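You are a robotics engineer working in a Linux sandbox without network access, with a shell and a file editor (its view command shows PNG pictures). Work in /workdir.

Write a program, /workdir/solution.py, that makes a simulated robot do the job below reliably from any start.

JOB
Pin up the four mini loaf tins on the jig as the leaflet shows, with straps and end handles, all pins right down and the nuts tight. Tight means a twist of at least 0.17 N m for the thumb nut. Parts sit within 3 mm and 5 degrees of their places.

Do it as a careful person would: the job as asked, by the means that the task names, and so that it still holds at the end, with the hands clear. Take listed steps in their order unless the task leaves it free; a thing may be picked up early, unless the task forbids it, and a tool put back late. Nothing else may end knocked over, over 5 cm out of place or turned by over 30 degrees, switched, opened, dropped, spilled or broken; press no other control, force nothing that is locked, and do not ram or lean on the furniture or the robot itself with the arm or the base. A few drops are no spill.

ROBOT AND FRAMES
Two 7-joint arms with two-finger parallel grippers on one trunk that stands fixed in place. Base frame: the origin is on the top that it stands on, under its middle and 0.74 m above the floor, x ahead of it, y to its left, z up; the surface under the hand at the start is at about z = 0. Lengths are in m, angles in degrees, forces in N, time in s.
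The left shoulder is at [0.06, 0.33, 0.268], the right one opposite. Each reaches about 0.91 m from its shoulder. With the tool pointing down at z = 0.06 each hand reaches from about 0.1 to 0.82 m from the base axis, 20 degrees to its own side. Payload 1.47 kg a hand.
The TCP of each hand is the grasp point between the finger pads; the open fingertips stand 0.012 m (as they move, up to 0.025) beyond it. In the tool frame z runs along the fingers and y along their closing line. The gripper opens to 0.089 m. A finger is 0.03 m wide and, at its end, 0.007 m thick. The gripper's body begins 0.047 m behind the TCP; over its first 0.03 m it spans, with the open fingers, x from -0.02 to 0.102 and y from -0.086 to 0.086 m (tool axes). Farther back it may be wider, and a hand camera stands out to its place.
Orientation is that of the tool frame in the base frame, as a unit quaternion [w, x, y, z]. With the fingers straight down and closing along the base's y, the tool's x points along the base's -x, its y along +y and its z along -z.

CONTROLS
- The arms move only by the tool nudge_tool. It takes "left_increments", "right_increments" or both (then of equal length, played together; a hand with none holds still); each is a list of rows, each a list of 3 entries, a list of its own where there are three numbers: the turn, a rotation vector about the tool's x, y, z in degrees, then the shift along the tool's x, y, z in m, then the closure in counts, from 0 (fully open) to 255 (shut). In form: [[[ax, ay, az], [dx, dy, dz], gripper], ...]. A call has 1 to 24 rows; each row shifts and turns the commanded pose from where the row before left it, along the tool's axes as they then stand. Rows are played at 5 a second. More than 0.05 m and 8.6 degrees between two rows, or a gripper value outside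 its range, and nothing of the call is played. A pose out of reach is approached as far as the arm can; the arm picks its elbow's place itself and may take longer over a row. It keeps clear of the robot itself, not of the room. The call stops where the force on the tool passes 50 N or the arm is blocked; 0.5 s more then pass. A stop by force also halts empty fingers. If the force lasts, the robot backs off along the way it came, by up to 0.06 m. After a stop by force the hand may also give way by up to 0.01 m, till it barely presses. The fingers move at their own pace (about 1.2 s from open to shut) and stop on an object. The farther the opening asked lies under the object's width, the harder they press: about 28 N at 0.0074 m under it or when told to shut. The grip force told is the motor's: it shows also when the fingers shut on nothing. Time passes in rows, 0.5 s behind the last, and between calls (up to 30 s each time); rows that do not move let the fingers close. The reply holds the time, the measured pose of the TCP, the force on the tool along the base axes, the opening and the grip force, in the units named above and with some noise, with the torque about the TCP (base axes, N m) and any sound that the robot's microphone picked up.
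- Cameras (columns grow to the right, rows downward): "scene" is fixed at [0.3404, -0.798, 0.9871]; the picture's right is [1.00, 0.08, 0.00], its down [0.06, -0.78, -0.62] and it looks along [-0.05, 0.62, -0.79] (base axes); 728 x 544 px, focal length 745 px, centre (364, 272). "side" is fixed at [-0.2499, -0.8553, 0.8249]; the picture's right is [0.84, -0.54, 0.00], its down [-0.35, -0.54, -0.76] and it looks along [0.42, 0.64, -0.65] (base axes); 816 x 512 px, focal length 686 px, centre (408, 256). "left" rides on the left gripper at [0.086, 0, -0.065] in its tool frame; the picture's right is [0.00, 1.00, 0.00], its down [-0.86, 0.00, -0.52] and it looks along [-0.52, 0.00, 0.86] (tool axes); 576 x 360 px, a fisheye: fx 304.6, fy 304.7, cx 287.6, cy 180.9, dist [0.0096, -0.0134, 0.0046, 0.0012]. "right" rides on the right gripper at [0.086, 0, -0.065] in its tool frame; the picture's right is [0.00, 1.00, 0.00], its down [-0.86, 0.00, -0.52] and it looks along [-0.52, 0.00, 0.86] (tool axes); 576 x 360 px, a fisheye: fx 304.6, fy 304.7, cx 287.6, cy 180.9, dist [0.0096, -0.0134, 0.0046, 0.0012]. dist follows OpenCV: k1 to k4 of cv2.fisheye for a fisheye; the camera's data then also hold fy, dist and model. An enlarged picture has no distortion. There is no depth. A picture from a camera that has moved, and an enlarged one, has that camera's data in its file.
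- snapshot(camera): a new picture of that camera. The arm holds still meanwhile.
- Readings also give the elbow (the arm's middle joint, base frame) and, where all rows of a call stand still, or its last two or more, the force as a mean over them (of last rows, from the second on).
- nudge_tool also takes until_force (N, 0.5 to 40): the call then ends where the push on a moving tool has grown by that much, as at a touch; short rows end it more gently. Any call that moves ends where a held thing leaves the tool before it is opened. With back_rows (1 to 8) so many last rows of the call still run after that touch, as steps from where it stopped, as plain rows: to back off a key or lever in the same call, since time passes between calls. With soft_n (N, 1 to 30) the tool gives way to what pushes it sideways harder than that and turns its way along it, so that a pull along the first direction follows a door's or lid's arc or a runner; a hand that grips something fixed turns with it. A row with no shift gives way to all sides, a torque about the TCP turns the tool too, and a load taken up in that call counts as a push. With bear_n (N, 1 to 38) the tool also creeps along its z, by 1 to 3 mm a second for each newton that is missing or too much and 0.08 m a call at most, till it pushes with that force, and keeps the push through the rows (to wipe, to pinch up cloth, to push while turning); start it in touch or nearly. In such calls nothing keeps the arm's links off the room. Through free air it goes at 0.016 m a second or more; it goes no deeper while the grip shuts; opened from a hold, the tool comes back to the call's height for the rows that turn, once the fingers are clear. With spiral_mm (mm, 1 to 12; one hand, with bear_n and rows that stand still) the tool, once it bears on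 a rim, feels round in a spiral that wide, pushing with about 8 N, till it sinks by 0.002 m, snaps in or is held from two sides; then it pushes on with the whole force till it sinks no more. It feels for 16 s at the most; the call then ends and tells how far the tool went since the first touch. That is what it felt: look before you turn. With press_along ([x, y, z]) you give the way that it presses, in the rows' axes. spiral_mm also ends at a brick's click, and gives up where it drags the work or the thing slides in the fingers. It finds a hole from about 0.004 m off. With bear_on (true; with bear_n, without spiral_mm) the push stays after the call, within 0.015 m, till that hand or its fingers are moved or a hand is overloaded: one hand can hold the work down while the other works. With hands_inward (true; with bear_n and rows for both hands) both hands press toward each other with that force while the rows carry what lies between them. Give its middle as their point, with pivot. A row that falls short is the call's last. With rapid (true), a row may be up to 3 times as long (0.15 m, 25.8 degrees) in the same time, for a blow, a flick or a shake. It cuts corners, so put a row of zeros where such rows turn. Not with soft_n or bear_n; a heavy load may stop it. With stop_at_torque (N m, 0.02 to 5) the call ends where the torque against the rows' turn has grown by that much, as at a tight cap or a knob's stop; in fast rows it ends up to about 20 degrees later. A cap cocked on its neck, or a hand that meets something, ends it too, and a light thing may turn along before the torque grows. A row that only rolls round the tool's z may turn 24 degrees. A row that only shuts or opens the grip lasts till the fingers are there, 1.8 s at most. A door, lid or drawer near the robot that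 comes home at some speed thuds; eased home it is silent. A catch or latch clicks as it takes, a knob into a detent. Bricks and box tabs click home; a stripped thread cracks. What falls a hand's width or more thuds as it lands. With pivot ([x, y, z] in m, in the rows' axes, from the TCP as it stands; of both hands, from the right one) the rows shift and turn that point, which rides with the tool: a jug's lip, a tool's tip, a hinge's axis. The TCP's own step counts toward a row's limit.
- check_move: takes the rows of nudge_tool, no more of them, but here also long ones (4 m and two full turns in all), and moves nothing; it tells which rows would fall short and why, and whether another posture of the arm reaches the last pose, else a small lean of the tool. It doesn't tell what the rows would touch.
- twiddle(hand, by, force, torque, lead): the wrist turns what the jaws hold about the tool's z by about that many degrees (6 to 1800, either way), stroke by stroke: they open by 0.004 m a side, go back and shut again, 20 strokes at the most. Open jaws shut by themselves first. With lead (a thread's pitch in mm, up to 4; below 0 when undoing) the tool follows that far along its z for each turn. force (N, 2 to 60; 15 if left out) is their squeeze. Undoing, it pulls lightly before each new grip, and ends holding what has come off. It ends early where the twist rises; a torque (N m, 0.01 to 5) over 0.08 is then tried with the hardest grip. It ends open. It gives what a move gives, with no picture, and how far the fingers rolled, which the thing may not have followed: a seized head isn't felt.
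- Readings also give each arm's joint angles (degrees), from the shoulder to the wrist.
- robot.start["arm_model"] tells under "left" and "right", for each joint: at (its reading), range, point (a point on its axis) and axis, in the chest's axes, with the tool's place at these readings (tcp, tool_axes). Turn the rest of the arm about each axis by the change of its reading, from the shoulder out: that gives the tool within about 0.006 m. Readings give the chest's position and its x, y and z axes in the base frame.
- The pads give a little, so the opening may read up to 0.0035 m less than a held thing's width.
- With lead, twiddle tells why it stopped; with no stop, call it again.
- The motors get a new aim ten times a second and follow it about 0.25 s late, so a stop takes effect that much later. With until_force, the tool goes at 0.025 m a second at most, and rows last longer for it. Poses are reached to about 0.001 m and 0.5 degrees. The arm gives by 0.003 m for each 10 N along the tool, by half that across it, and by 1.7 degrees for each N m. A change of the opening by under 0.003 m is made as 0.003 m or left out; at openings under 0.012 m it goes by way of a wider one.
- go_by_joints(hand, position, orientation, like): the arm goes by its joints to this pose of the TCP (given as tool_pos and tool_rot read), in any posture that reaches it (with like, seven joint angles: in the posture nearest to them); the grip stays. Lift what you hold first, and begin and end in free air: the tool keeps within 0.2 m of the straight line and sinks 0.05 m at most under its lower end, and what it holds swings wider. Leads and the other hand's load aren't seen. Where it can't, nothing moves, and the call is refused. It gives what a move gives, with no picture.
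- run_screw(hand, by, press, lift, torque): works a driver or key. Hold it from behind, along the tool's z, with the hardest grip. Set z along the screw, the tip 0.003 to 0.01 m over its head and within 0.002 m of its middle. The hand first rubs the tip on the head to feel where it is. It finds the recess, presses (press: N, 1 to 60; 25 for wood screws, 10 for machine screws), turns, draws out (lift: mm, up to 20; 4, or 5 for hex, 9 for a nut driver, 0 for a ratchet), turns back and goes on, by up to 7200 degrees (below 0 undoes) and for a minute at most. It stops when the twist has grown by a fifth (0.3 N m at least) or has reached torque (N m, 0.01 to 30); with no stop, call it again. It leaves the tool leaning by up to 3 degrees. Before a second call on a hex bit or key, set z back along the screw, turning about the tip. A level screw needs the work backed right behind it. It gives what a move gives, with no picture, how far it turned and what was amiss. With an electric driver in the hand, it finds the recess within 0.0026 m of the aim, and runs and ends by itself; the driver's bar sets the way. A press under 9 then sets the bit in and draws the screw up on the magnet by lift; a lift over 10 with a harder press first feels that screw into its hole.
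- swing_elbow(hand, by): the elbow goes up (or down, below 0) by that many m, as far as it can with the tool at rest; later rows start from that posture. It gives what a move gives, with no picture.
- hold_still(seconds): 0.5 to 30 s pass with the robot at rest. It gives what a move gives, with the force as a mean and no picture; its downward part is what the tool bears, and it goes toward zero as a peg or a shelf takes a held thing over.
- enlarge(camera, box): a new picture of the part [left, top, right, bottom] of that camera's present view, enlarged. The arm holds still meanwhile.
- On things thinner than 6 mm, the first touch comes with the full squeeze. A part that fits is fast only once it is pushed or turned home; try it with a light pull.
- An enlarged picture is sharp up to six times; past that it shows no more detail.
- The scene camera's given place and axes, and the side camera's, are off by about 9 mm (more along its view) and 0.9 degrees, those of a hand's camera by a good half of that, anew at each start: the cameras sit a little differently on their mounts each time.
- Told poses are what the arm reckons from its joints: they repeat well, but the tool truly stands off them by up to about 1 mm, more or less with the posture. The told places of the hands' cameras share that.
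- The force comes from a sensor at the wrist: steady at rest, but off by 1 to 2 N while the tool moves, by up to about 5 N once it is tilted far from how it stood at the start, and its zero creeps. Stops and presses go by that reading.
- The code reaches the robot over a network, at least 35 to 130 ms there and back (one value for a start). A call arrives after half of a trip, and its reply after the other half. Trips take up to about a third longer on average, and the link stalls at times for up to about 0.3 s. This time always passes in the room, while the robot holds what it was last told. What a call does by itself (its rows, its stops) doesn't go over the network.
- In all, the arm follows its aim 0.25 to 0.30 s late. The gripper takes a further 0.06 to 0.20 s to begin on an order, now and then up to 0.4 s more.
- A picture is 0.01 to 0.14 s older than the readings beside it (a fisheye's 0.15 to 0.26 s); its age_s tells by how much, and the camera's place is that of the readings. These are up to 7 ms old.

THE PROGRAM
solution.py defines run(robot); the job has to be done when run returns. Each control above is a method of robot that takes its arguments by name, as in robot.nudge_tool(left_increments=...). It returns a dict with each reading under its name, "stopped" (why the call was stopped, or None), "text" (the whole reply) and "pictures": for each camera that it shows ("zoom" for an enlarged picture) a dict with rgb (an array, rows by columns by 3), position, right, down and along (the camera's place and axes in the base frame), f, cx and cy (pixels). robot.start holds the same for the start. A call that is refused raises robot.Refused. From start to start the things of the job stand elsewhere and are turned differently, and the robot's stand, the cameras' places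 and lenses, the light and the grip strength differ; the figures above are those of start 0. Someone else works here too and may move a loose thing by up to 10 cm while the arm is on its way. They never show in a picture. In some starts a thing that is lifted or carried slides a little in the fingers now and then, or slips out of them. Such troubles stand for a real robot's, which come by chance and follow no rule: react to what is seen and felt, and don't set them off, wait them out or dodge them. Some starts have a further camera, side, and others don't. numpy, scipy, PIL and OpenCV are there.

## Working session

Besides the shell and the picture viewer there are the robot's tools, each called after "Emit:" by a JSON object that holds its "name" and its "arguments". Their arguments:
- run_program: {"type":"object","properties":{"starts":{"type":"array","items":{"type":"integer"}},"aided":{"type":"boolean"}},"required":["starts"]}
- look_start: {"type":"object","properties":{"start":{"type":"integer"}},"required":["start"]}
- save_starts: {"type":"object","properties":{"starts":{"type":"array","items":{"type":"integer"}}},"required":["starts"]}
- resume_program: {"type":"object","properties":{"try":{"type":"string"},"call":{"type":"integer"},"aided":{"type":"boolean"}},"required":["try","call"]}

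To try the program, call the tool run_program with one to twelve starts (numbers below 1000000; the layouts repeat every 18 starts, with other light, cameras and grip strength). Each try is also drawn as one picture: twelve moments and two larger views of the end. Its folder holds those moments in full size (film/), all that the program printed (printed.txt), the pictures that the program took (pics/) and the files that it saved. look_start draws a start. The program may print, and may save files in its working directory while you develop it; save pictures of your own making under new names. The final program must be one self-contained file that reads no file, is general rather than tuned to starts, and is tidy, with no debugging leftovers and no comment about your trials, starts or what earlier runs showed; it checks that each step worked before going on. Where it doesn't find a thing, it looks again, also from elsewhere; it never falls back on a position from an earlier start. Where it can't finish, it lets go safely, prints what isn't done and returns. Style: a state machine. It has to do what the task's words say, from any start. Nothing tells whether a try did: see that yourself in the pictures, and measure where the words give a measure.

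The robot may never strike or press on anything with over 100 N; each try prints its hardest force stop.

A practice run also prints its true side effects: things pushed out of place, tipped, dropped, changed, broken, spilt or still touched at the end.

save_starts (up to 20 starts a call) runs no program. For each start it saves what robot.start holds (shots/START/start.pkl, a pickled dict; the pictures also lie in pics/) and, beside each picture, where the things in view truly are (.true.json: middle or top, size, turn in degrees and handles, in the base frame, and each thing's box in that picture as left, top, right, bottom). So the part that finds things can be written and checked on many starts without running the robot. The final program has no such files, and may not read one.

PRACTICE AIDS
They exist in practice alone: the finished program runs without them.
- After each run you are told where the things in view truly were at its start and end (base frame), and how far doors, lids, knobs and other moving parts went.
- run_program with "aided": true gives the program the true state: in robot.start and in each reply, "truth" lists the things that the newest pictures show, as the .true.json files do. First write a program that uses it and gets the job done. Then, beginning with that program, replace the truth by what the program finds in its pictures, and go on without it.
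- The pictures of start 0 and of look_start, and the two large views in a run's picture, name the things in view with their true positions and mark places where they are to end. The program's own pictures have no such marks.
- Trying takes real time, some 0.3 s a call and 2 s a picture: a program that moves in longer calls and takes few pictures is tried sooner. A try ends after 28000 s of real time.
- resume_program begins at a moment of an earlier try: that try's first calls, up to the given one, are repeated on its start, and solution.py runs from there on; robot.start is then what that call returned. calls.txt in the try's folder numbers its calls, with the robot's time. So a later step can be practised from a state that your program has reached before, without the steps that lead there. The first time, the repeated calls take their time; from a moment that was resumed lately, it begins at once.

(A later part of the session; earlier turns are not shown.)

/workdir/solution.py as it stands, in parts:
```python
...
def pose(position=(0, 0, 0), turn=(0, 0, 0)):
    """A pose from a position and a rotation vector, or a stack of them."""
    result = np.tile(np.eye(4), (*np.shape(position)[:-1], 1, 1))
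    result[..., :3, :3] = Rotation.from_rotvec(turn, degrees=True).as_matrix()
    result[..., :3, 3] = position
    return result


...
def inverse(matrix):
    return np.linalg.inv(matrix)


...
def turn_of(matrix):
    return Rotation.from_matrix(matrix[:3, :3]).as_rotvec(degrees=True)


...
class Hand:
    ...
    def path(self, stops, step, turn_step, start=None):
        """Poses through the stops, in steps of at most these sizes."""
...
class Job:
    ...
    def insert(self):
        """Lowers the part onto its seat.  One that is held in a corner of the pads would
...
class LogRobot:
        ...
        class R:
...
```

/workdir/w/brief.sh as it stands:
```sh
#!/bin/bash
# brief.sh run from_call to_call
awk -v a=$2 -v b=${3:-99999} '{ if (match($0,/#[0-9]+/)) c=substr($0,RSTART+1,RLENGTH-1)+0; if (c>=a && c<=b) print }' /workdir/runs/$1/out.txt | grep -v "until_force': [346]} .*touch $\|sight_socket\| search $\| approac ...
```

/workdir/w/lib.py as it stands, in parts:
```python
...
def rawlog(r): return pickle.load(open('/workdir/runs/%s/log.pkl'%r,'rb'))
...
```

```bash
cd /workdir; sed -n 305,336p src/60_job.py; W=220 w/brief.sh 022_start25 740 960
```

```text
    def align(self):
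        """Measures the part in the fingers and brings it exactly over its seat."""
        kind, hand = self.kind, self.hand
        for _ in range(3):
            if not hand.holds(kind.width):
                raise Setback(f"the {kind.name} slipped")
            expected = hand.measured() @ self.held
            view = hand.look(np.vstack([apply(expected, kind.hull), self.goal[:3, 3]]), 25)
            found, score = in_grip(view, kind, expected)
            if score < 0.45:
                raise Setback(f"the {kind.name} was not made out between the fingers")
            self.held = inverse(view.tool) @ found
            if isinstance(kind, Round):
                self.goal = sight_socket(view, kind, self.goal)
            over = self.tool_for(self.goal, kind.depth + 0.008)
            small = np.linalg.norm((over - hand.aim)[:3, 3]) < 0.004
            hand.move(over, step=0.01, settle=0 if small else 2)
            if small:
                break
        return self.insert

    def insert(self):
        """Lowers the part onto its seat.  One that is held in a corner of the pads would
        swivel if it were rubbed round, so it is lifted and tried a little aside."""
        kind, hand = self.kind, self.hand
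        home = self.tool_for(self.goal)
        cornered = isinstance(kind, Round) and not self.errand.part[2, 2] > 0.95
        fingertips = finger_balls(home, kind.width)[:, 2].min() - 0.004
        slack = 0.004 + cornered * max(self.goal[2, 3] - fingertips, 0)

        def stuck():
      #741 spot (0.084 -0.119 z-0 l90 y-116)
      #741 to_seat 0 errands []
      (3 no way)
      #750 to_lay_by 0 errands []
 868.5 #750 drag 
      #750 drags 240 errands [('l', 0.5), ('l', 0.5), ('l', 0.5)]
      #754 look 0.85 d [ 0.1 -0.3 -0. ] (0.085 -0.119 z-0 l90 y-117) 
 883.2 #758 recover !!!!!!!! the pin lay where it could not be gripped
      #768 spot (0.096 -0.130 z0 l41 y-174)
      #768 to_seat 8 errands [('l', 3.3), ('l', 3.4), ('l', 3.4)]
      #772 look 0.76 d [-7.9  0.4 -9.9] (0.087 -0.120 z-1 l74 y-125) 
 895.2 #772 recover !!!!!!!! the pin lay otherwise than it had seemed
      #781 spot (0.096 -0.130 z0 l42 y-172)
      #781 to_seat 8 errands [('l', 3.8), ('l', 5.0), ('l', 5.2)]
      #786 look 0.12 d [-6.7 -0.6  6.2] (0.087 -0.120 z16 l90 y-118) 
 910.6 #786 recover !!!!!!!! the pin was no longer where it had been seen
      #794 spot (0.085 -0.119 z-0 l90 y-117)
      #794 to_seat 0 errands []
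      (3 no way)
      #802 to_lay_by 0 errands []
 921.2 #802 drag 
      #802 drags 240 errands [('l', 0.5), ('l', 0.5), ('l', 0.5)]
      #806 look 0.85 d [-0.2  0.2 -0. ] (0.085 -0.119 z-0 l90 y-116) 
 936.7 #810 recover !!!!!!!! the pin lay where it could not be gripped
      #819 spot (0.086 -0.125 z-0 l90 y-117)
      #819 to_seat 0 errands []
      (3 no way)
      #827 to_lay_by 0 errands []
 943.9 #827 drag 
      #827 drags 240 errands [('l', 0.5), ('l', 0.5), ('l', 0.6)]
      #831 look 0.80 d [-0.2  0.1  0. ] (0.086 -0.125 z0 l90 y-118) 
 962.4 #835 recover !!!!!!!! the pin lay where it could not be gripped
      #843 spot (0.096 -0.140 z-0 l90 y-121)
      #843 to_seat 1 errands [('l', 6.6)]
      (1 no way)
      #848 look 0.80 d [-0.5  0.6  0. ] (0.095 -0.139 z0 l90 y-122) 
 979.0 #849 grasp left part (0.095 -0.139 z0 l90 y-122) facing 238 lean 45 cost 6.59 -> seat -45 -45 
 984.2 #852 carry w 0.0133 f 27.8
      (1 no way)
      route [(0.088, -0.151, 0.095), (0.032, 0.117, 0.095), (0.032, 0.117, 0.07)]
      #856 in_grip 0.86 d [0.6 0.3 0.9] [ 0.3 -3.7 -0. ] 
1006.8 #866 check [0.3459, 0.5528, 0.091]
      #871 touch_top -0.8
1015.0 #871 next_step ======== 14 end handle [ 0.    -0.176]
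      #875 spot (0.226 -0.251 z-0 l0 y-140) (0.169 -0.374 z-0 l0 y-157)
      #875 to_seat 5 errands [('l', 1.1), ('l', 2.0), ('l', 2.6)]
      #879 look 0.96 d [-0.6 -0.7 -0. ]  
1025.5 #880 grasp left part (0.169 -0.374 z-0 l0 y-158) facing 22 lean 0 cost 1.15 -> seat 0 0 
1030.5 #883 carry w 0.0023 f 24.6
      route [(0.143, -0.3, 0.04), (0.143, -0.24, 0.025), (0.143, -0.176, 0.025), (0.143, -0.176, 0.088), (0.0, -0.176, 0.088), (0.0, -0.176, 0.088)]
      #886 in_grip 0.76 d [-0.4  0.2  0.6] [-0.2 -0.3 -0.7] 
1041.4 #890 check [0.3007, 0.2562, 0.0932]
      #892 look 0.65 d [-0.4 -0.5 -0. ]  
1043.0 #892 next_step ======== 15 end handle [0.    0.176]
      #892 to_seat 0 errands []
      #901 to_lay_by 0 errands []
1046.0 #902 drag 
      #902 drags 480 errands [('l', 0.5), ('l', 0.5), ('l', 0.5)]
      #907 look 0.93 d [-0.7 -0.3 -0. ]  
1059.2 #911 recover !!!!!!!! the end handle lay where it could not be gripped
      #919 spot (0.201 -0.293 z-0 l0 y-138)
      #919 to_seat 5 errands [('l', 2.4), ('l', 2.7), ('l', 3.0)]
      #923 look 0.89 d [-0.5  0.1  0. ] (0.200 -0.293 z-1 l3 y-138) 
1074.0 #924 grasp left part (0.200 -0.293 z-1 l3 y-138) facing 222 lean 3 cost 2.37 -> seat 0 0 
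1079.9 #927 carry w 0.0023 f 24.2
      route [(0.143, -0.293, 0.04), (0.143, -0.233, 0.025), (0.143, 0.176, 0.025), (0.143, 0.176, 0.088), (0.0, 0.176, 0.088), (0.0, 0.176, 0.088)]
      #931 in_grip 0.77 d [ 0.2 -0.1  1.4] [-0.1  0.3 -0.2] 
1096.6 #935 check [0.2989, 0.6436, 0.0918]
      #937 look 0.54 d [ 0.3 -0.2  0. ]  
1098.2 #937 next_step ======== 16 thumb nut [-0.032 -0.176]
      #941 spot (-0.063 -0.355 z4 l0 y0) (-0.020 -0.354 z4 l0 y0) (0.023 -0.355 z4 l0 y0) (-0.104 -0.354 z4 l0 y0)
      #941 to_seat 96 errands [('l', 1.3), ('l', 1.3), ('l', 1.4)]
      #946 look 0.78 d [-0.  0. -0.]  
1110.1 #947 grasp left part (-0.063 -0.355 z4 l0 y-180) facing 0 lean -15 cost 1.32 -> seat 45 -15 
1114.3 #950 carry w 0.0247 f 28.0
      route [(0.117, -0.3, 0.04), (0.117, -0.24, 0.025), (0.117, -0.176, 0.025), (0.117, -0.176, 0.088), (-0.032, -0.176, 0.088), (-0.032, -0.176, 0.088)]
      #953 in_grip 0.89 d [ 0.1  0.4 -0.5] [-0.3  0.   0. ] 
1127.1 #958 tighten 
```

```bash
cd /workdir; grep -h "route\|========" runs/022_start23/out.txt | cut -c1-220; grep '!!!!\|FORCED\|END' runs/022_start23/out.txt runs/022_start25/out.txt | cut -c1-200
```

```text
  73.7 #44 next_step ======== 0 tin [ 0.    -0.117]
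      route [(0.146, 0.266, 0.05), (0.146, 0.206, 0.025), (0.146, -0.117, 0.025), (0.146, -0.117, 0.066), (0.0, -0.117, 0.066), (0.0, -0.117, 0.066)]
      route [(0.146, 0.266, 0.05), (0.146, 0.206, 0.025), (0.146, -0.117, 0.025), (0.146, -0.117, 0.066), (0.0, -0.117, 0.066), (0.0, -0.117, 0.066)]
 159.1 #100 next_step ======== 1 tin [ 0.    -0.039]
      route [(0.146, 0.3, 0.05), (0.146, 0.24, 0.025), (0.146, -0.039, 0.025), (0.146, -0.039, 0.066), (0.0, -0.039, 0.066), (0.0, -0.039, 0.066)]
 190.8 #118 next_step ======== 2 tin [0.    0.039]
      route [(-0.041, 0.304, 0.095), (-0.0, 0.039, 0.095), (-0.0, 0.039, 0.066)]
 234.9 #148 next_step ======== 3 tin [0.    0.117]
      route [(-0.115, 0.224, 0.095), (0.0, 0.117, 0.095), (0.0, 0.117, 0.066)]
 272.8 #169 next_step ======== 4 strap [-0.032  0.   ]
      route [(0.117, 0.0, 0.03), (0.117, -0.0, 0.03), (0.117, -0.0, 0.089), (-0.032, 0.0, 0.089), (-0.032, 0.0, 0.089)]
 302.2 #191 next_step ======== 5 strap [0.032 0.   ]
      route [(0.117, -0.0, 0.03), (0.117, -0.0, 0.03), (0.117, -0.0, 0.089), (0.032, -0.0, 0.089), (0.032, -0.0, 0.089)]
 323.0 #208 next_step ======== 6 pin [-0.032 -0.117]
      route [(-0.117, -0.255, 0.053), (-0.117, -0.195, 0.053), (-0.117, -0.117, 0.053), (-0.117, -0.117, 0.07), (-0.032, -0.117, 0.07), (-0.032, -0.117, 0.07)]
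 365.1 #234 next_step ======== 7 pin [ 0.032 -0.117]
      route [(0.117, -0.256, 0.053), (0.117, -0.196, 0.025), (0.117, -0.117, 0.025), (0.117, -0.117, 0.07), (0.032, -0.117, 0.07), (0.032, -0.117, 0.07)]
 393.4 #254 next_step ======== 8 pin [-0.032 -0.039]
      route [(-0.117, -0.255, 0.053), (-0.117, -0.195, 0.053), (-0.117, -0.039, 0.053), (-0.117, -0.039, 0.07), (-0.032, -0.039, 0.07), (-0.032, -0.039, 0.07)]
      route [(-0.117, -0.254, 0.053), (-0.117, -0.194, 0.021), (-0.117, -0.039, 0.021), (-0.117, -0.039, 0.07), (-0.032, -0.039, 0.07), (-0.032, -0.039, 0.07)]
 448.6 #297 next_step ======== 9 pin [ 0.032 -0.039]
      route [(0.117, -0.3, 0.053), (0.117, -0.24, 0.025), (0.117, -0.039, 0.025), (0.117, -0.039, 0.07), (0.032, -0.039, 0.07), (0.032, -0.039, 0.07)]
 478.9 #317 next_step ======== 10 pin [-0.032  0.039]
      route [(-0.117, -0.3, 0.053), (-0.117, -0.24, 0.053), (-0.117, 0.039, 0.053), (-0.117, 0.039, 0.07), (-0.032, 0.039, 0.07), (-0.032, 0.039, 0.07)]
 510.0 #337 next_step ======== 11 pin [0.032 0.039]
      route [(0.117, -0.3, 0.053), (0.117, -0.24, 0.025), (0.117, 0.039, 0.025), (0.117, 0.039, 0.07), (0.032, 0.039, 0.07), (0.032, 0.039, 0.07)]
 542.8 #358 next_step ======== 12 pin [-0.032  0.117]
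      route [(0.117, -0.3, 0.053), (0.117, -0.24, 0.025), (0.117, 0.117, 0.025), (0.117, 0.117, 0.07), (-0.032, 0.117, 0.07), (-0.032, 0.117, 0.07)]
 577.0 #379 next_step ======== 13 pin [0.032 0.117]
      route [(-0.132, -0.144, 0.095), (0.11, 0.39, 0.095), (0.11, 0.39, 0.028)]
      route [(0.109, 0.389, 0.095), (0.032, 0.117, 0.095), (0.032, 0.117, 0.07)]
      route [(0.11, 0.39, 0.053), (0.11, 0.39, 0.028)]
      route [(0.109, 0.39, 0.095), (0.032, 0.117, 0.095), (0.032, 0.117, 0.07)]
 708.0 #484 next_step ======== 14 end handle [ 0.    -0.176]
      route [(-0.143, -0.261, 0.04), (-0.143, -0.201, 0.02), (-0.143, -0.176, 0.02), (-0.143, -0.176, 0.088), (0.0, -0.176, 0.088), (0.0, -0.176, 0.088)]
 742.3 #506 next_step ======== 15 end handle [0.    0.176]
      route [(0.143, -0.3, 0.04), (0.143, -0.24, 0.025), (0.143, 0.176, 0.025), (0.143, 0.176, 0.088), (0.0, 0.176, 0.088), (0.0, 0.176, 0.088)]
 783.9 #529 next_step ======== 16 thumb nut [-0.032 -0.176]
      route [(-0.117, -0.3, 0.04), (-0.117, -0.24, 0.02), (-0.117, -0.176, 0.02), (-0.117, -0.176, 0.088), (-0.032, -0.176, 0.088), (-0.032, -0.176, 0.088)]
 830.3 #558 next_step ======== 17 thumb nut [ 0.032 -0.176]
      route [(0.117, -0.3, 0.04), (0.117, -0.24, 0.025), (0.117, -0.176, 0.025), (0.117, -0.176, 0.088), (0.032, -0.176, 0.088), (0.032, -0.176, 0.088)]
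 857.7 #579 next_step ======== 18 thumb nut [-0.032  0.176]
      route [(0.117, -0.3, 0.04), (0.117, -0.24, 0.025), (0.117, 0.176, 0.025), (0.117, 0.176, 0.088), (-0.032, 0.176, 0.088), (-0.032, 0.176, 0.088)]
 897.6 #606 next_step ======== 19 thumb nut [0.032 0.176]
      route [(0.117, -0.3, 0.04), (0.117, -0.24, 0.025), (0.117, 0.176, 0.025), (0.117, 0.176, 0.088), (0.032, 0.176, 0.088), (0.032, 0.176, 0.088)]
      route [(0.117, -0.3, 0.04), (0.117, -0.24, 0.025), (0.117, 0.176, 0.025), (0.117, 0.176, 0.088), (0.032, 0.176, 0.088), (0.032, 0.176, 0.088)]
runs/022_start23/out.txt:      FORCED DROP at [0.1185 0.2629 0.0494] share 0.12
runs/022_start23/out.txt:  95.5 #60 recover !!!!!!!! forced drop
runs/022_start23/out.txt: 195.3 #122 recover !!!!!!!! the tin was no longer where it had been seen
runs/022_start23/out.txt:      FORCED DROP at [-0.1164 -0.1167  0.0729] share 0.53
runs/022_start23/out.txt: 407.9 #266 recover !!!!!!!! forced drop
runs/022_start23/out.txt: 606.7 #406 recover !!!!!!!! the pin had to be gripped afresh
runs/022_start23/out.txt:      FORCED DROP at [0.1004 0.3411 0.0986] share 0.25
runs/022_start23/out.txt: 632.9 #425 recover !!!!!!!! forced drop
runs/022_start23/out.txt: 667.1 #457 recover !!!!!!!! the pin had to be gripped afresh
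runs/022_start23/out.txt:      FORCED DROP at [ 0.0614 -0.3138  0.0395] share 0.19
runs/022_start23/out.txt: 924.3 #621 recover !!!!!!!! forced drop
runs/022_start23/out.txt:END t 978.4
runs/022_start25/out.txt:      FORCED DROP at [0.1456 0.2847 0.0499] share 0.17
runs/022_start25/out.txt:  84.2 #57 recover !!!!!!!! forced drop
runs/022_start25/out.txt:      FORCED DROP at [ 0.1018 -0.2554  0.0725] share 0.29
runs/022_start25/out.txt: 278.6 #197 recover !!!!!!!! forced drop
runs/022_start25/out.txt:      FORCED DROP at [ 0.1062 -0.3005  0.0734] share 0.37
runs/022_start25/out.txt: 432.6 #310 recover !!!!!!!! forced drop
runs/022_start25/out.txt: 493.4 #355 recover !!!!!!!! the fingers did not close on the pin
runs/022_start25/out.txt: 515.0 #375 recover !!!!!!!! the fingers did not close on the pin
runs/022_start25/out.txt: 540.1 #399 recover !!!!!!!! there was no way to carry the pin
runs/022_start25/out.txt: 542.0 #401 recover !!!!!!!! there was no way to carry the pin
runs/022_start25/out.txt: 544.1 #403 recover !!!!!!!! there was no way to carry the pin
runs/022_start25/out.txt: 552.3 #409 recover !!!!!!!! the pin had to be gripped afresh
runs/022_start25/out.txt: 575.6 #432 recover !!!!!!!! the fingers did not close on the pin
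runs/022_start25/out.txt: 597.4 #455 recover !!!!!!!! the fingers met something on the way to the pin
runs/022_start25/out.txt: 631.5 #478 recover !!!!!!!! the pin slipped
runs/022_start25/out.txt: 643.0 #487 recover !!!!!!!! the pin was not felt in its place
runs/022_start25/out.txt: 685.6 #529 recover !!!!!!!! the pin had to be gripped afresh
runs/022_start25/out.txt: 716.4 #582 recover !!!!!!!! the pin had to be gripped afresh
runs/022_start25/out.txt: 828.8 #695 recover !!!!!!!! the pin lay where it could not be gripped
runs/022_start25/out.txt: 842.0 #709 recover !!!!!!!! the pin lay otherwise than it had seemed
runs/022_start25/out.txt: 883.2 #758 recover !!!!!!!! the pin lay where it could not be gripped
runs/022_start25/out.txt: 895.2 #772 recover !!!!!!!! the pin lay otherwise than it had seemed
runs/022_start25/out.txt: 910.6 #786 recover !!!!!!!! the pin was no longer where it had been seen
runs/022_start25/out.txt: 936.7 #810 recover !!!!!!!! the pin lay where it could not be gripped
runs/022_start25/out.txt: 962.4 #835 recover !!!!!!!! the pin lay where it could not be gripped
runs/022_start25/out.txt:1059.2 #911 recover !!!!!!!! the end handle lay where it could not be gripped
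runs/022_start25/out.txt:      FORCED DROP at [ 0.1172 -0.2793  0.0346] share 0.39
runs/022_start25/out.txt:1148.5 #977 recover !!!!!!!! forced drop
runs/022_start25/out.txt:END t 1266.0
```

```bash
cd /workdir; W=200 w/brief.sh 022_start25 300 740
```

```text
      #302 look 0.91 d [-0.8  0.   0. ] (-0.020 -0.300 z25 l1 y-225) 
 422.0 #303 grasp left part (-0.020 -0.300 z25 l1 y-225) facing -45 lean 0 cost 1.44 -> seat 45 1 
 427.1 #306 carry w 0.0135 f 27.4
      route [(0.117, -0.3, 0.053), (0.117, -0.24, 0.025), (0.117, 0.039, 0.025), (0.117, 0.039, 0.07), (0.032, 0.039, 0.07), (0.032, 0.039, 0.07)]
      FORCED DROP at [ 0.1062 -0.3005  0.0734] share 0.37
 432.6 #310 recover !!!!!!!! forced drop
      #325 spot (-0.102 -0.301 z25 l0 y0) (0.057 -0.250 z-0 l90 y19) (0.102 -0.283 z-0 l90 y-12)
      #325 to_seat 24 errands [('l', 2.0), ('l', 2.0), ('l', 2.0)]
      #330 look 0.92 d [-2.9  0.8 -0. ] (-0.105 -0.300 z25 l0 y-225) 
 453.8 #331 grasp left part (-0.105 -0.300 z25 l0 y-225) facing -45 lean -15 cost 1.98 -> seat 45 -15 
 459.0 #334 carry w 0.0135 f 27.5
      route [(0.117, -0.3, 0.053), (0.117, -0.24, 0.025), (0.117, 0.039, 0.025), (0.117, 0.039, 0.07), (0.032, 0.039, 0.07), (0.032, 0.039, 0.07)]
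      #338 in_grip 0.74 d [ 1.7  0.5 -0.9] [-0.3  0.2 -0. ] 
 473.4 #342 check [0.3371, 0.4926, 0.0923]
      #347 touch_top -0.3
 480.9 #347 next_step ======== 12 pin [-0.032  0.117]
      #347 to_seat 2 errands [('l', 6.6), ('l', 8.6)]
      (2 no way)
      #352 look 0.80 d [ 1.  -0.5  0. ] (0.103 -0.284 z-0 l90 y-11) 
 489.3 #353 grasp left part (0.103 -0.284 z-0 l90 y-11) facing -11 lean 45 cost 6.57 -> seat 135 -45 
      #354 nudge_tool {'until_force': 5} [0.3968, 0.1665, 0.03] F [0.1, 0.3, 0.4] w 0.0247 row 9 (left): touch 
 493.4 #355 recover !!!!!!!! the fingers did not close on the pin
      #367 spot (0.057 -0.250 z-0 l90 y18) (0.127 -0.285 z-0 l90 y-4)
      #367 to_seat 2 errands [('l', 5.8), ('l', 5.8)]
      (2 no way)
      #372 look 0.81 d [1.  0.2 0. ] (0.128 -0.285 z0 l90 y-5) 
 511.4 #373 grasp left part (0.128 -0.285 z0 l90 y-5) facing -5 lean 55 cost 5.75 -> seat 135 -35 
 515.0 #375 recover !!!!!!!! the fingers did not close on the pin
      #390 spot (0.057 -0.250 z-0 l90 y19) (0.149 -0.293 z-0 l90 y10)
      #390 to_seat 2 errands [('l', 4.9), ('l', 5.5)]
      (2 no way)
      #395 look 0.84 d [1.4 0.2 0. ] (0.151 -0.293 z0 l90 y10) 
 534.8 #396 grasp left part (0.151 -0.293 z0 l90 y10) facing 10 lean 55 cost 4.87 -> seat 135 -35 
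      #397 nudge_tool {'until_force': 5} [0.439, 0.1542, 0.0298] F [-0.2, 0.1, 0.0] w 0.0244 row 8 (left): touch 
 540.1 #399 carry w 0.0133 f 27.9
      (5 no way)
 542.0 #401 carry w 0.0133 f 28.1
      (5 no way)
 544.1 #403 carry w 0.0133 f 28.3
      (5 no way)
 546.0 #405 carry w 0.0133 f 27.7
      route [(0.164, -0.291, 0.053), (0.164, -0.291, 0.028)]
 547.7 #407 lay_by 
 552.3 #409 recover !!!!!!!! the pin had to be gripped afresh
      #424 spot (0.057 -0.250 z-0 l90 y19) (0.159 -0.298 z0 l90 y13)
      #424 to_seat 2 errands [('l', 4.7), ('l', 5.5)]
      (2 no way)
      #429 look 0.85 d [1.1 0.2 0. ] (0.160 -0.297 z0 l90 y13) 
 572.0 #430 grasp left part (0.160 -0.297 z0 l90 y13) facing 13 lean 55 cost 4.73 -> seat 135 -35 
      #431 nudge_tool {'until_force': 5} [0.447, 0.1502, 0.0298] F [0.0, 0.3, 0.2] w 0.0239 row 8 (left): touch 
 575.6 #432 recover !!!!!!!! the fingers did not close on the pin
      #448 spot (0.057 -0.250 z-0 l90 y19) (0.175 -0.294 z-0 l90 y18)
      #448 to_seat 2 errands [('l', 4.4), ('l', 5.6)]
      (2 no way)
      #453 look 0.86 d [1.6 0.2 0. ] (0.176 -0.294 z0 l90 y18) 
 595.7 #454 grasp left part (0.176 -0.294 z0 l90 y18) facing 18 lean 55 cost 4.44 -> seat 135 -35 
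      #455 nudge_tool {'until_force': 5} [0.4564, 0.1491, 0.0352] F [0.0, 0.4, 0.5] w 0.0244 row 5 (left): touch 
 597.4 #455 recover !!!!!!!! the fingers met something on the way to the pin
      #466 spot (0.057 -0.250 z-0 l90 y19) (0.181 -0.292 z0 l90 y20)
      #466 to_seat 2 errands [('l', 8.4)]
      (2 no way)
      #471 look 0.87 d [ 1.5 -0.   0. ] (0.183 -0.292 z0 l90 y20) 
 614.1 #472 grasp left part (0.183 -0.292 z0 l90 y20) facing 20 lean 55 cost 8.39 -> seat 135 -35 
      #473 nudge_tool {'until_force': 5} [0.4743, 0.1547, 0.0289] F [-0.2, 0.2, 1.3] w 0.0244 row 8 (left): touch 
 623.9 #475 carry w 0.0000 f 23.0
      (2 no way)
      route [(0.194, -0.287, 0.095), (-0.032, 0.117, 0.095), (-0.032, 0.117, 0.07)]
 631.5 #478 recover !!!!!!!! the pin slipped
 634.9 #482 check [0.237, 0.5995, 0.1469]
      #487 touch_top -6.4
 643.0 #487 recover !!!!!!!! the pin was not felt in its place
      #498 spot (0.083 -0.105 z10 l82 y-110)
      #498 to_seat 0 errands []
      (4 no way)
      #515 to_lay_by 4 errands [('l', 1.2), ('l', 1.8), ('l', 2.0)]
      (1 no way)
      #520 look 0.85 d [ 0.5  0.2 -0. ] (0.058 -0.250 z-0 l90 y20) 
 667.0 #521 grasp left part (0.058 -0.250 z-0 l90 y20) facing 20 lean 15 cost 1.77 -> LAYBY [0.11 0.39 0.01] 90 15 
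 672.4 #524 carry w 0.0135 f 27.8
      route [(0.117, -0.246, 0.053), (0.117, -0.186, 0.025), (0.117, 0.39, 0.025), (0.117, 0.39, 0.053), (0.11, 0.39, 0.053), (0.11, 0.39, 0.028)]
 681.1 #527 lay_by 
 685.6 #529 recover !!!!!!!! the pin had to be gripped afresh
      #537 spot (0.112 0.376 z-0 l90 y91)
      #537 to_seat 2 errands [('l', 3.6), ('l', 4.9)]
      (48 no way)
      #563 to_lay_by 12 errands [('l', 0.4), ('l', 0.5), ('l', 0.5)]
      (6 no way)
      #574 look 0.87 d [ 0.2  0.2 -0. ] (0.112 0.377 z-0 l90 y91) 
 703.7 #575 grasp left part (0.112 0.377 z-0 l90 y91) facing 91 lean 15 cost 1.05 -> LAYBY [-0.1   0.29  0.01] 30 15 
 709.0 #578 carry w 0.0133 f 28.1
      route [(-0.1, 0.29, 0.053), (-0.1, 0.29, 0.028)]
 711.9 #580 lay_by 
 716.4 #582 recover !!!!!!!! the pin had to be gripped afresh
      #590 spot (-0.112 0.284 z-0 l90 y31)
      #590 to_seat 2 errands [('l', 3.3), ('l', 4.7)]
      #595 look 0.86 d [ 0.3 -0.4 -0. ] (-0.112 0.284 z-0 l90 y30) 
 731.2 #596 grasp left part (-0.112 0.284 z-0 l90 y30) facing 30 lean 55 cost 3.33 -> seat 135 -35 
 736.1 #599 carry w 0.0133 f 27.4
      route [(-0.117, 0.29, 0.053), (-0.117, 0.23, 0.02), (-0.117, 0.117, 0.02), (-0.117, 0.117, 0.07), (-0.032, 0.117, 0.07), (-0.032, 0.117, 0.07)]
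      #603 in_grip 0.75 d [ 0.8  0.1 -0.3] [-0.5  0.5  0. ] 
 751.9 #607 check [0.2514, 0.5828, 0.0912]
      #612 touch_top -0.3
 760.0 #612 next_step ======== 13 pin [0.032 0.117]
      #612 to_seat 0 errands []
      (3 no way)
      #620 to_lay_by 0 errands []
 760.0 #620 drag 
      #620 drags 0 errands []
      #624 spot 
      #628 spot 
      #635 spot (0.085 -0.119 z0 l90 y-116) (0.083 -0.105 z9 l83 y-111)
      #635 to_seat 0 errands []
      (4 no way)
      #652 to_lay_by 0 errands []
 782.7 #653 drag 
      #653 drags 240 errands []
      #658 spot 
      #662 spot 
      #665 spot 
      #668 spot 
      #671 spot 
      #677 spot (0.085 -0.120 z-0 l90 y-118)
      #677 to_seat 0 errands []
      (4 no way)
      #686 to_lay_by 0 errands []
 813.6 #687 drag 
      #687 drags 240 errands [('l', 0.5), ('l', 0.5), ('l', 0.5)]
      #691 look 0.84 d [0.1 0.3 0. ] (0.085 -0.119 z0 l90 y-116) 
 828.8 #695 recover !!!!!!!! the pin lay where it could not be gripped
      #705 spot (0.095 -0.129 z-1 l42 y-172)
      #705 to_seat 8 errands [('l', 2.6), ('l', 3.5), ('l', 3.5)]
      #709 look 0.70 d [-4.2 -0.4 -5.5] (0.089 -0.120 z3 l83 y-121) 
 842.0 #709 recover !!!!!!!! the pin lay otherwise than it had seemed
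      #715 spot 
      #715 to_seat 2 errands [('l', 5.7), ('l', 6.0)]
      (3 no way)
      #723 to_lay_by 0 errands []
 850.2 #723 drag 
      #723 drags 0 errands []
      #726 spot 
      #736 spot 
```

```bash
cd /workdir; ls runs/022_start25 runs/022_start25/film; head -30 runs/022_start25/calls.txt; ls runs/022_start25/pics | wc -l; ls w; df -h /workdir | tail -1
```

```text
runs/022_start25:
cal.pkl
calls.txt
film
film.png
log.pkl
notes.pkl
out.txt
pics
printed.txt
solution.py

runs/022_start25/film:
00_0s.png
01_44s.png
02_96s.png
03_136s.png
04_214s.png
05_292s.png
06_447s.png
07_617s.png
08_760s.png
09_889s.png
10_1098s.png
11_1266s.png
1 5.5 s nudge_tool
2 7.0 s nudge_tool
3 7.9 s swing_elbow
4 13.3 s nudge_tool
5 14.3 s nudge_tool
6 14.3 s snapshot
7 17.2 s swing_elbow
8 17.2 s check_move
9 21.4 s nudge_tool
10 21.4 s enlarge
11 21.8 s check_move
12 25.4 s nudge_tool
13 25.4 s enlarge
14 25.8 s check_move
15 29.6 s nudge_tool
16 29.6 s enlarge
17 29.9 s check_move
18 33.4 s nudge_tool
19 33.5 s enlarge
20 33.8 s check_move
21 37.0 s nudge_tool
22 37.0 s enlarge
23 37.3 s check_move
24 40.7 s nudge_tool
25 40.7 s enlarge
26 40.9 s check_move
27 43.9 s nudge_tool
28 44.0 s snapshot
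29 44.8 s check_move
30 47.5 s nudge_tool
406
a.png
b.png
ba.py
base.py
brief.sh
build.sh
checks.pkl
d1.py
d2.py
d3.py
d4.py
d5.py
d6.py
data.pkl
devtail.py
drop.py
e1.py
ed.py
exp.py
last_dev.py
lay.py
lib.py
logrobot.py
m1.png
mkdata.py
mont.py
o1.png
o1.txt
o2.txt
o3.txt
probe.py
probe2.py
probe3.py
probeD.pkl
q1.py
q10.py
q11.py
q12.py
q13.py
q2.py
q3.py
q4.py
q5.py
q6.py
q7.py
q8.py
q9.py
rd.py
rows.py
scenes0.png
scenes1.png
show.sh
src_v1
src_v2
src_v3
src_v4
t1.py
t10.py
t11.py
t12.py
t13.py
t14.py
t15.py
t16.py
t17.py
t18.py
t19.py
t2.py
t20.py
t21.py
t22.py
t23.py
t24.py
t25.py
t26.py
t27.py
t3.py
t4.py
t5.py
t6.py
t7.py
t8.py
t9.py
tm.py
tw.py
txt.py
/dev/vda        252G  9.0G   73G  11% /
```

```bash
cd /workdir; cat w/rows.py; python3 w/rows.py 022_start25 350 356 1 | cut -c1-260; python3 w/rows.py 022_start25 371 376 1 | cut -c1-260; python3 w/rows.py 022_start25 429 432 1 | cut -c1-260;  python3 w/rows.py 022_start25 595 599 1 | cut -c1-260
```

```text
import sys; from lib import *
L=rawlog(sys.argv[1])
for i in range(int(sys.argv[2]),int(sys.argv[3])+1):
    n,k,d,_=L[i]
    side='left' if 'left_increments' in k or k.get('hand')=='left' or k.get('camera')=='left' else 'right'
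    inc=k.get(side+'_increments')
    print(i,n,side,len(inc) if inc else '',{a:v for a,v in k.items() if 'incr' not in a},d.get(side+'_tool_pos'),d.get(side+'_tool_rot'),'F',d.get(side+'_wrist_force'),d.get(side+'_joint angles'))
    if len(sys.argv)>4 or n=='check_move': print('     ',d['text'][:400].replace('\n',' | '))
350 nudge_tool left 19 {} [0.369, 0.174, 0.0581] [0.041, 0.918, -0.095, 0.382] F [0.1, 0.0, 0.2] [87.8, -19.6, -65.5, 167.3, -140.3, 33.3, 140.5]
      t: 487.6 | left_tool_pos: [0.369, 0.174, 0.0581] | left_tool_rot: [0.041, 0.918, -0.095, 0.382] | left_wrist_force: [0.1, 0.0, 0.2] | left_mean force: [0.55, 0.0, -0.47] | left_moment: [-0.02, 0.05, -0.03] | left_width: 0.0247 | left_grip_force: 0.0 | le
351 check_move left 10 {} None None F None None
      every row is in reach
352 enlarge left  {'camera': 'left', 'box': [224, 122, 363, 261]} None None F None None
      3.98 times; it has an f, cx and cy of its own
353 nudge_tool left 1 {} [0.3804, 0.1697, 0.0457] [0.038, 0.919, -0.086, 0.382] F [0.2, -0.1, -0.1] [99.3, -10.5, -73.2, 163.3, -143.8, 31.4, 151.9]
      t: 489.3 | left_tool_pos: [0.3804, 0.1697, 0.0457] | left_tool_rot: [0.038, 0.919, -0.086, 0.382] | left_wrist_force: [0.2, -0.1, -0.1] | left_moment: [0.0, 0.02, -0.02] | left_width: 0.0247 | left_grip_force: 0.0 | left_joint angles: [99.3, -10.5, -73.2
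354 nudge_tool left 9 {'until_force': 5} [0.3968, 0.1665, 0.03] [0.037, 0.919, -0.087, 0.382] F [0.1, 0.3, 0.4] [126.5, -15.8, -102.6, 160.5, -145.7, 36.3, 148.8]
      t: 492.0 | left_tool_pos: [0.3968, 0.1665, 0.03] | left_tool_rot: [0.037, 0.919, -0.087, 0.382] | left_wrist_force: [0.1, 0.3, 0.4] | left_moment: [-0.04, 0.06, -0.06] | left_width: 0.0247 | left_grip_force: 0.1 | left_joint angles: [126.5, -15.8, -102.6
355 nudge_tool left 1 {} [0.3961, 0.167, 0.0301] [0.037, 0.919, -0.083, 0.383] F [0.1, 0.2, 0.4] [126.5, -15.7, -102.3, 160.6, -145.1, 36.6, 149.0]
      t: 493.4 | left_tool_pos: [0.3961, 0.167, 0.0301] | left_tool_rot: [0.037, 0.919, -0.083, 0.383] | left_wrist_force: [0.1, 0.2, 0.4] | left_mean force: [-0.08, 0.37, 0.29] | left_moment: [-0.03, 0.07, -0.05] | left_width: 0.0 | left_grip_force: 22.3 | le
356 nudge_tool left 1 {} [0.3961, 0.167, 0.0301] [0.037, 0.919, -0.083, 0.383] F [-0.2, 0.4, 0.4] [126.5, -15.7, -102.3, 160.6, -145.1, 36.6, 149.0]
      t: 494.8 | left_tool_pos: [0.3961, 0.167, 0.0301] | left_tool_rot: [0.037, 0.919, -0.083, 0.383] | left_wrist_force: [-0.2, 0.4, 0.4] | left_mean force: [-0.05, 0.38, 0.26] | left_moment: [-0.05, 0.02, -0.06] | left_width: 0.0239 | left_grip_force: 0.1 |
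371 check_move left 10 {} None None F None None
      every row is in reach
372 enlarge left  {'camera': 'left', 'box': [229, 127, 361, 259]} None None F None None
      4.20 times; it has an f, cx and cy of its own
373 nudge_tool left 1 {} [0.3986, 0.1683, 0.0409] [0.017, 0.887, -0.04, 0.46] F [-0.1, 0.4, 0.1] [60.1, 3.4, -23.1, 162.7, -141.3, 42.5, 170.1]
      t: 511.4 | left_tool_pos: [0.3986, 0.1683, 0.0409] | left_tool_rot: [0.017, 0.887, -0.04, 0.46] | left_wrist_force: [-0.1, 0.4, 0.1] | left_moment: [-0.06, 0.02, -0.08] | left_width: 0.0239 | left_grip_force: 0.2 | left_joint angles: [60.1, 3.4, -23.1, 1
374 nudge_tool left 8 {'until_force': 5} [0.4177, 0.166, 0.0269] [0.023, 0.886, -0.037, 0.461] F [-0.6, 0.2, 0.8] [58.6, 9.9, -22.7, 158.7, -145.7, 42.7, 176.0]
      t: 513.6 | left_tool_pos: [0.4177, 0.166, 0.0269] | left_tool_rot: [0.023, 0.886, -0.037, 0.461] | left_wrist_force: [-0.6, 0.2, 0.8] | left_moment: [-0.04, 0.01, -0.05] | left_width: 0.0239 | left_grip_force: 0.0 | left_joint angles: [58.6, 9.9, -22.7, 
375 nudge_tool left 1 {} [0.4176, 0.166, 0.0269] [0.023, 0.886, -0.037, 0.461] F [-0.3, 0.2, 0.3] [58.6, 9.9, -22.7, 158.7, -145.7, 42.7, 176.0]
      t: 515.0 | left_tool_pos: [0.4176, 0.166, 0.0269] | left_tool_rot: [0.023, 0.886, -0.037, 0.461] | left_wrist_force: [-0.3, 0.2, 0.3] | left_mean force: [-0.24, 0.29, 0.48] | left_moment: [-0.04, 0.02, -0.06] | left_width: 0.0 | left_grip_force: 22.1 | l
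376 nudge_tool left 1 {} [0.4177, 0.166, 0.0268] [0.023, 0.886, -0.037, 0.461] F [-0.1, 0.3, 0.1] [58.6, 9.9, -22.7, 158.7, -145.7, 42.7, 176.0]
      t: 516.2 | left_tool_pos: [0.4177, 0.166, 0.0268] | left_tool_rot: [0.023, 0.886, -0.037, 0.461] | left_wrist_force: [-0.1, 0.3, 0.1] | left_mean force: [-0.11, 0.25, 0.2] | left_moment: [-0.04, 0.01, -0.07] | left_width: 0.0239 | left_grip_force: 0.1 | 
429 enlarge left  {'camera': 'left', 'box': [225, 127, 361, 263]} None None F None None
      4.07 times; it has an f, cx and cy of its own
430 nudge_tool left 1 {} [0.4311, 0.1456, 0.0405] [-0.054, 0.881, 0.102, 0.459] F [-0.6, 0.4, 0.4] [-103.4, -14.0, 147.0, 150.5, -109.6, 40.5, 162.9]
      t: 572.0 | left_tool_pos: [0.4311, 0.1456, 0.0405] | left_tool_rot: [-0.054, 0.881, 0.102, 0.459] | left_wrist_force: [-0.6, 0.4, 0.4] | left_moment: [-0.07, 0.01, -0.09] | left_width: 0.0239 | left_grip_force: 0.0 | left_joint angles: [-103.4, -14.0, 14
431 nudge_tool left 8 {'until_force': 5} [0.447, 0.1502, 0.0298] [-0.054, 0.881, 0.102, 0.459] F [0.0, 0.3, 0.2] [-107.2, -17.9, 148.3, 147.8, -113.2, 38.8, 165.9]
      t: 574.2 | left_tool_pos: [0.447, 0.1502, 0.0298] | left_tool_rot: [-0.054, 0.881, 0.102, 0.459] | left_wrist_force: [0.0, 0.3, 0.2] | left_moment: [-0.07, 0.04, -0.06] | left_width: 0.0239 | left_grip_force: 0.0 | left_joint angles: [-107.2, -17.9, 148.
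432 nudge_tool left 1 {} [0.447, 0.1501, 0.0298] [-0.054, 0.881, 0.102, 0.459] F [-0.3, 0.2, 0.2] [-107.2, -18.0, 148.3, 147.8, -113.2, 38.8, 165.9]
      t: 575.6 | left_tool_pos: [0.447, 0.1501, 0.0298] | left_tool_rot: [-0.054, 0.881, 0.102, 0.459] | left_wrist_force: [-0.3, 0.2, 0.2] | left_mean force: [-0.13, 0.33, 0.23] | left_moment: [-0.05, 0.02, -0.05] | left_width: 0.0 | left_grip_force: 21.6 | l
595 enlarge left  {'camera': 'left', 'box': [222, 124, 363, 265]} None None F None None
      3.91 times; it has an f, cx and cy of its own
596 nudge_tool left 1 {} [0.1622, 0.7183, 0.0401] [-0.122, 0.855, 0.233, 0.447] F [-0.7, 0.1, 0.1] [-30.8, 25.0, -63.4, 152.7, 109.4, 69.3, -154.2]
      t: 731.2 | left_tool_pos: [0.1622, 0.7183, 0.0401] | left_tool_rot: [-0.122, 0.855, 0.233, 0.447] | left_wrist_force: [-0.7, 0.1, 0.1] | left_moment: [-0.05, -0.04, -0.07] | left_width: 0.0244 | left_grip_force: 0.1 | left_joint angles: [-30.8, 25.0, -63
597 nudge_tool left 8 {'until_force': 5} [0.178, 0.7275, 0.0268] [-0.122, 0.855, 0.233, 0.447] F [-0.3, -0.2, 0.4] [-31.8, 28.9, -58.8, 150.8, 114.2, 70.5, -154.1]
      t: 733.4 | left_tool_pos: [0.178, 0.7275, 0.0268] | left_tool_rot: [-0.122, 0.855, 0.233, 0.447] | left_wrist_force: [-0.3, -0.2, 0.4] | left_moment: [-0.04, 0.01, -0.01] | left_width: 0.0244 | left_grip_force: 0.0 | left_joint angles: [-31.8, 28.9, -58.
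598 nudge_tool left 1 {} [0.1784, 0.7284, 0.0281] [-0.121, 0.856, 0.234, 0.445] F [-0.2, -0.3, 1.0] [-31.4, 28.6, -59.1, 150.7, 113.8, 69.9, -153.6]
      t: 734.5 | left_tool_pos: [0.1784, 0.7284, 0.0281] | left_tool_rot: [-0.121, 0.856, 0.234, 0.445] | left_wrist_force: [-0.2, -0.3, 1.0] | left_mean force: [-0.36, -0.35, 0.65] | left_moment: [-0.04, -0.02, -0.03] | left_width: 0.0133 | left_grip_force: 2
599 nudge_tool left 5 {} [0.1777, 0.7273, 0.0806] [-0.121, 0.856, 0.235, 0.445] F [-0.5, 0.4, -0.2] [-20.3, 10.4, -71.1, 152.7, 103.2, 55.3, -148.4]
      t: 736.1 | left_tool_pos: [0.1777, 0.7273, 0.0806] | left_tool_rot: [-0.121, 0.856, 0.235, 0.445] | left_wrist_force: [-0.5, 0.4, -0.2] | left_moment: [-0.08, -0.04, -0.09] | left_width: 0.0133 | left_grip_force: 27.4 | left_joint angles: [-20.3, 10.4, -
```

```bash
cd /workdir; for f in runs/01[5-9]*/out.txt runs/02*/out.txt; do awk -v f=$f '/======== /{kind=$0; sub(/.*======== [0-9]+ /,"",kind); kind=substr(kind,1,5)} /grasp .* l(7|8|9)[0-9] /{g=$0; n=0; on=1; touch=""; next} on{ if($0~/until_force/) touch="TOUCH"; else if($0~/ carry |recover/){ split(f,a,"/"); sub(/^ *[0-9.]+ /,"",g); r=$0; sub(/^ *[0-9.]+ /,"",r); print a[2], kind, substr(g,1,105), touch, "=>", substr(r,1,70); on=0}}' $f; done
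```

```text
016_start13 pin [ #752 grasp left part (0.064 -0.339 z0 l90 y15) facing 15 lean 55 cost 4.70 -> seat 135 -35  TOUCH => #755 carry w 0.0136 f 27.8
016_start13 pin [ #959 grasp left part (-0.145 -0.236 z-0 l90 y-179) facing 1 lean -15 cost 2.73 -> LAYBY [0.11 0.3  0.01]  TOUCH => #961 recover !!!!!!!! the fingers did not close on the pin
016_start13 pin [ #1011 grasp left part (-0.143 -0.236 z0 l90 y-179) facing 181 lean 15 cost 3.30 -> LAYBY [0.   0.4  0.01]  => #1013 recover !!!!!!!! the fingers did not close on the pin
016_start13 pin [ #1063 grasp left part (-0.143 -0.236 z0 l90 y-179) facing 181 lean 35 cost 4.57 -> LAYBY [0.   0.4  0.01]  => #1066 carry w 0.0133 f 28.0
016_start13 pin [ #1084 grasp left part (-0.013 0.400 z-0 l90 y-1) facing -1 lean 55 cost 3.78 -> seat -45 -35   => #1087 carry w 0.0133 f 27.8
016_start2 pin [ #414 grasp right part (-0.151 -0.167 z0 l90 y-45) facing -45 lean -0 cost 1.11 -> LAYBY [-0.15  0.1   0.0  => #417 carry w 0.0135 f 28.1
016_start2 pin [ #499 grasp right part (-0.169 0.103 z-0 l90 y1) facing 1 lean 55 cost 7.09 -> seat -0 -35   => #502 carry w 0.0135 f 28.2
018_start1 pin [ #470 grasp left part (0.222 0.464 z0 l90 y171) facing -9 lean 0 cost 4.86 -> LAYBY [0.11 0.39 0.01] -60 -  => #473 recover !!!!!!!! the left arm did not get there (stopped in row 5
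018_start1 pin [ #584 grasp left part (0.214 0.454 z0 l90 y168) facing -12 lean 0 cost 2.00 -> LAYBY [0.11 0.29 0.01] -60   => #587 carry w 0.0132 f 27.8
018_start1 pin [ #614 grasp left part (0.058 0.289 z-0 l90 y115) facing -65 lean 0 cost 1.46 -> LAYBY [0.11 0.29 0.01] -60  => #617 carry w 0.0137 f 27.9
018_start1 pin [ #638 grasp right part (0.118 0.278 z-0 l90 y119) facing 119 lean 45 cost 4.73 -> seat 225 -45   => #641 carry w 0.0132 f 28.4
018_start1 pin [ #683 grasp left part (-0.031 0.118 z60 l90 y-136) facing 224 lean 55 cost 0.82 -> seat 225 -35  TOUCH => #686 carry w 0.0137 f 27.6
020_start11 thumb #557 grasp right part (0.063 -0.351 z-0 l73 y151) facing 151 lean 45 cost 5.89 -> seat 180 -28   => #560 carry w 0.0248 f 27.8
021_start1 pin [ #978 grasp right part (0.012 0.107 z60 l90 y78) facing 78 lean 55 cost -0.14 -> seat 180 -35  TOUCH => #981 carry w 0.0137 f 28.3
021_start1 thumb #1279 grasp left part (-0.192 -0.268 z0 l90 y-67) facing -67 lean 35 cost 1.88 -> LAYBY [0.11 0.39 0.01]   => #1282 carry w 0.0249 f 27.8
021_start21 thumb #853 grasp left part (-0.069 -0.338 z4 l73 y-120) facing 240 lean -0 cost 1.14 -> LAYBY [-0.1   0.29  0.0  => #856 carry w 0.0248 f 21.1
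021_start21 thumb #875 grasp left part (-0.116 0.279 z0 l73 y30) facing 30 lean 55 cost 1.97 -> seat 0 -18   => #878 carry w 0.0248 f 21.2
021_start22 pin [ #402 grasp left part (-0.089 -0.160 z0 l90 y170) facing 170 lean -0 cost 0.73 -> LAYBY [0.   0.39 0.01] -  => #405 carry w 0.0132 f 27.7
021_start22 pin [ #424 grasp left part (-0.012 0.389 z-0 l90 y0) facing 0 lean 55 cost 3.69 -> seat -45 -35   => #427 carry w 0.0132 f 28.3
021_start22 pin [ #447 grasp left part (-0.070 0.342 z-0 l90 y156) facing 156 lean 55 cost 4.61 -> seat -45 -35   => #450 carry w 0.0135 f 27.7
022_start23 pin [ #398 grasp left part (-0.138 -0.156 z-0 l90 y61) facing 241 lean -0 cost 2.04 -> LAYBY [0.11 0.39 0.01] 2  => #401 carry w 0.0136 f 27.9
022_start23 pin [ #418 grasp left part (0.109 0.376 z-0 l90 y90) facing 90 lean 55 cost 3.45 -> seat 45 -35   => #421 carry w 0.0132 f 28.0
022_start23 pin [ #450 grasp left part (0.101 0.346 z0 l90 y85) facing 85 lean 0 cost 0.06 -> LAYBY [0.11 0.39 0.01] 90 0   => #453 carry w 0.0136 f 28.0
022_start23 pin [ #469 grasp left part (0.109 0.378 z-0 l90 y91) facing 91 lean 55 cost 3.45 -> seat 45 -35   => #472 carry w 0.0132 f 28.2
022_start25 pin [ #353 grasp left part (0.103 -0.284 z-0 l90 y-11) facing -11 lean 45 cost 6.57 -> seat 135 -45  TOUCH => #355 recover !!!!!!!! the fingers did not close on the pin
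022_start25 pin [ #373 grasp left part (0.128 -0.285 z0 l90 y-5) facing -5 lean 55 cost 5.75 -> seat 135 -35   => #375 recover !!!!!!!! the fingers did not close on the pin
022_start25 pin [ #396 grasp left part (0.151 -0.293 z0 l90 y10) facing 10 lean 55 cost 4.87 -> seat 135 -35  TOUCH => #399 carry w 0.0133 f 27.9
022_start25 pin [ #430 grasp left part (0.160 -0.297 z0 l90 y13) facing 13 lean 55 cost 4.73 -> seat 135 -35  TOUCH => #432 recover !!!!!!!! the fingers did not close on the pin
022_start25 pin [ #454 grasp left part (0.176 -0.294 z0 l90 y18) facing 18 lean 55 cost 4.44 -> seat 135 -35  TOUCH => #455 recover !!!!!!!! the fingers met something on the way to the pin
022_start25 pin [ #472 grasp left part (0.183 -0.292 z0 l90 y20) facing 20 lean 55 cost 8.39 -> seat 135 -35  TOUCH => #475 carry w 0.0000 f 23.0
022_start25 pin [ #521 grasp left part (0.058 -0.250 z-0 l90 y20) facing 20 lean 15 cost 1.77 -> LAYBY [0.11 0.39 0.01] 90   => #524 carry w 0.0135 f 27.8
022_start25 pin [ #575 grasp left part (0.112 0.377 z-0 l90 y91) facing 91 lean 15 cost 1.05 -> LAYBY [-0.1   0.29  0.01] 3  => #578 carry w 0.0133 f 28.1
022_start25 pin [ #596 grasp left part (-0.112 0.284 z-0 l90 y30) facing 30 lean 55 cost 3.33 -> seat 135 -35   => #599 carry w 0.0133 f 27.4
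022_start25 pin [ #849 grasp left part (0.095 -0.139 z0 l90 y-122) facing 238 lean 45 cost 6.59 -> seat -45 -45   => #852 carry w 0.0133 f 27.8
```

```bash
cd /workdir/w; cat > q14.py <<'EOF'
import sys; sys.path.insert(0,'/workdir')
from lib import *
import solution as S, numpy as np
from scipy.spatial.transform import Rotation as R
L=rawlog(sys.argv[1])
def P(d,side):
    w,x,y,z=d[side+'_tool_rot']; return S.pose(d[side+'_tool_pos'],R.from_quat([x,y,z,w]).as_rotvec(degrees=True))
for c in map(int,sys.argv[2:]):
    n,k,d,_=L[c]; side='left' if 'left_increments' in k else 'right'
    p=P(L[c-1][2],side); 
    for r in k[side+'_increments']: p=p@S.pose(r[1],r[0])
    q=P(d,side); q2=P(L[c+1][2],side)
    print(c,'goal',p[:3,3].round(4),'reached-goal',((q-p)[:3,3]*1000).round(1),'after shut',((q2-p)[:3,3]*1000).round(1),'turn',S.turn_of(S.inverse(p)@q).round(1),str(d['stopped'])[:40],d[side+'_joint angles'])
EOF
python3 q14.py 022_start25 354 374 397 431 455 473 597 850; python3 q14.py 022_start23 419 470;  python3 q14.py 021_start22 425 448
```

```text
354 goal [0.3973 0.1667 0.0289] reached-goal [-0.5 -0.2  1.1] after shut [-1.2  0.3  1.2] turn [0.  0.  0.1] stopped in row 9 (left hand): the force  [126.5, -15.8, -102.6, 160.5, -145.7, 36.3, 148.8]
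374 goal [0.4181 0.1664 0.0272] reached-goal [-0.4 -0.4 -0.3] after shut [-0.5 -0.4 -0.3] turn [-0.4  0.1 -0.5] None [58.6, 9.9, -22.7, 158.7, -145.7, 42.7, 176.0]
397 goal [0.4412 0.1552 0.0272] reached-goal [-2.2 -1.   2.6] after shut [-2.2 -0.1  1.9] turn [0. 0. 0.] stopped in row 8 (left hand): the force  [-85.1, -23.9, 126.6, 148.8, -118.4, 30.4, 174.2]
431 goal [0.4503 0.1503 0.027 ] reached-goal [-3.3 -0.1  2.8] after shut [-3.3 -0.2  2.8] turn [0. 0. 0.] stopped in row 8 (left hand): the force  [-107.2, -17.9, 148.3, 147.8, -113.2, 38.8, 165.9]
419 goal [0.4095 0.4157 0.0273] reached-goal [ 0.1  0.5 -0.3] after shut [-0.1  0.8 -0.2] turn [-0.1 -0.   0. ] None [-20.1, 23.3, 33.5, 141.1, -73.4, 71.6, 162.9]
470 goal [0.409  0.4174 0.0273] reached-goal [-0.6  0.2 -0.2] after shut [ 0.1  0.9 -0.3] turn [-0.  0.  0.] None [-5.4, 20.9, 18.5, 141.1, -69.4, 66.8, 161.3]
425 goal [0.2776 0.6398 0.027 ] reached-goal [ 0.6 -0.3  1. ] after shut [ 0.6 -0.4  1. ] turn [ 0.1  0.  -0. ] None [23.7, -52.3, -107.0, 155.4, 46.2, 8.2, -137.5]
448 goal [0.2397 0.5881 0.0273] reached-goal [-0.4 -0.  -0.7] after shut [-0.3 -0.  -0.7] turn [ 0.1 -0.1 -0.1] None [-52.3, 25.2, 24.0, 134.4, -50.6, 76.4, 167.3]Traceback (most recent call last):
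  File "/workdir/w/q14.py", line 12, in <module>
    q=P(d,side); q2=P(L[c+1][2],side)
                    ~^^^^^^^^^^^^^^^^
  File "/workdir/w/q14.py", line 7, in P
    w,x,y,z=d[side+'_tool_rot']; return S.pose(d[side+'_tool_pos'],R.from_quat([x,y,z,w]).as_rotvec(degrees=True))
            ~^^^^^^^^^^^^^^^^^^
KeyError: 'left_tool_rot'
```

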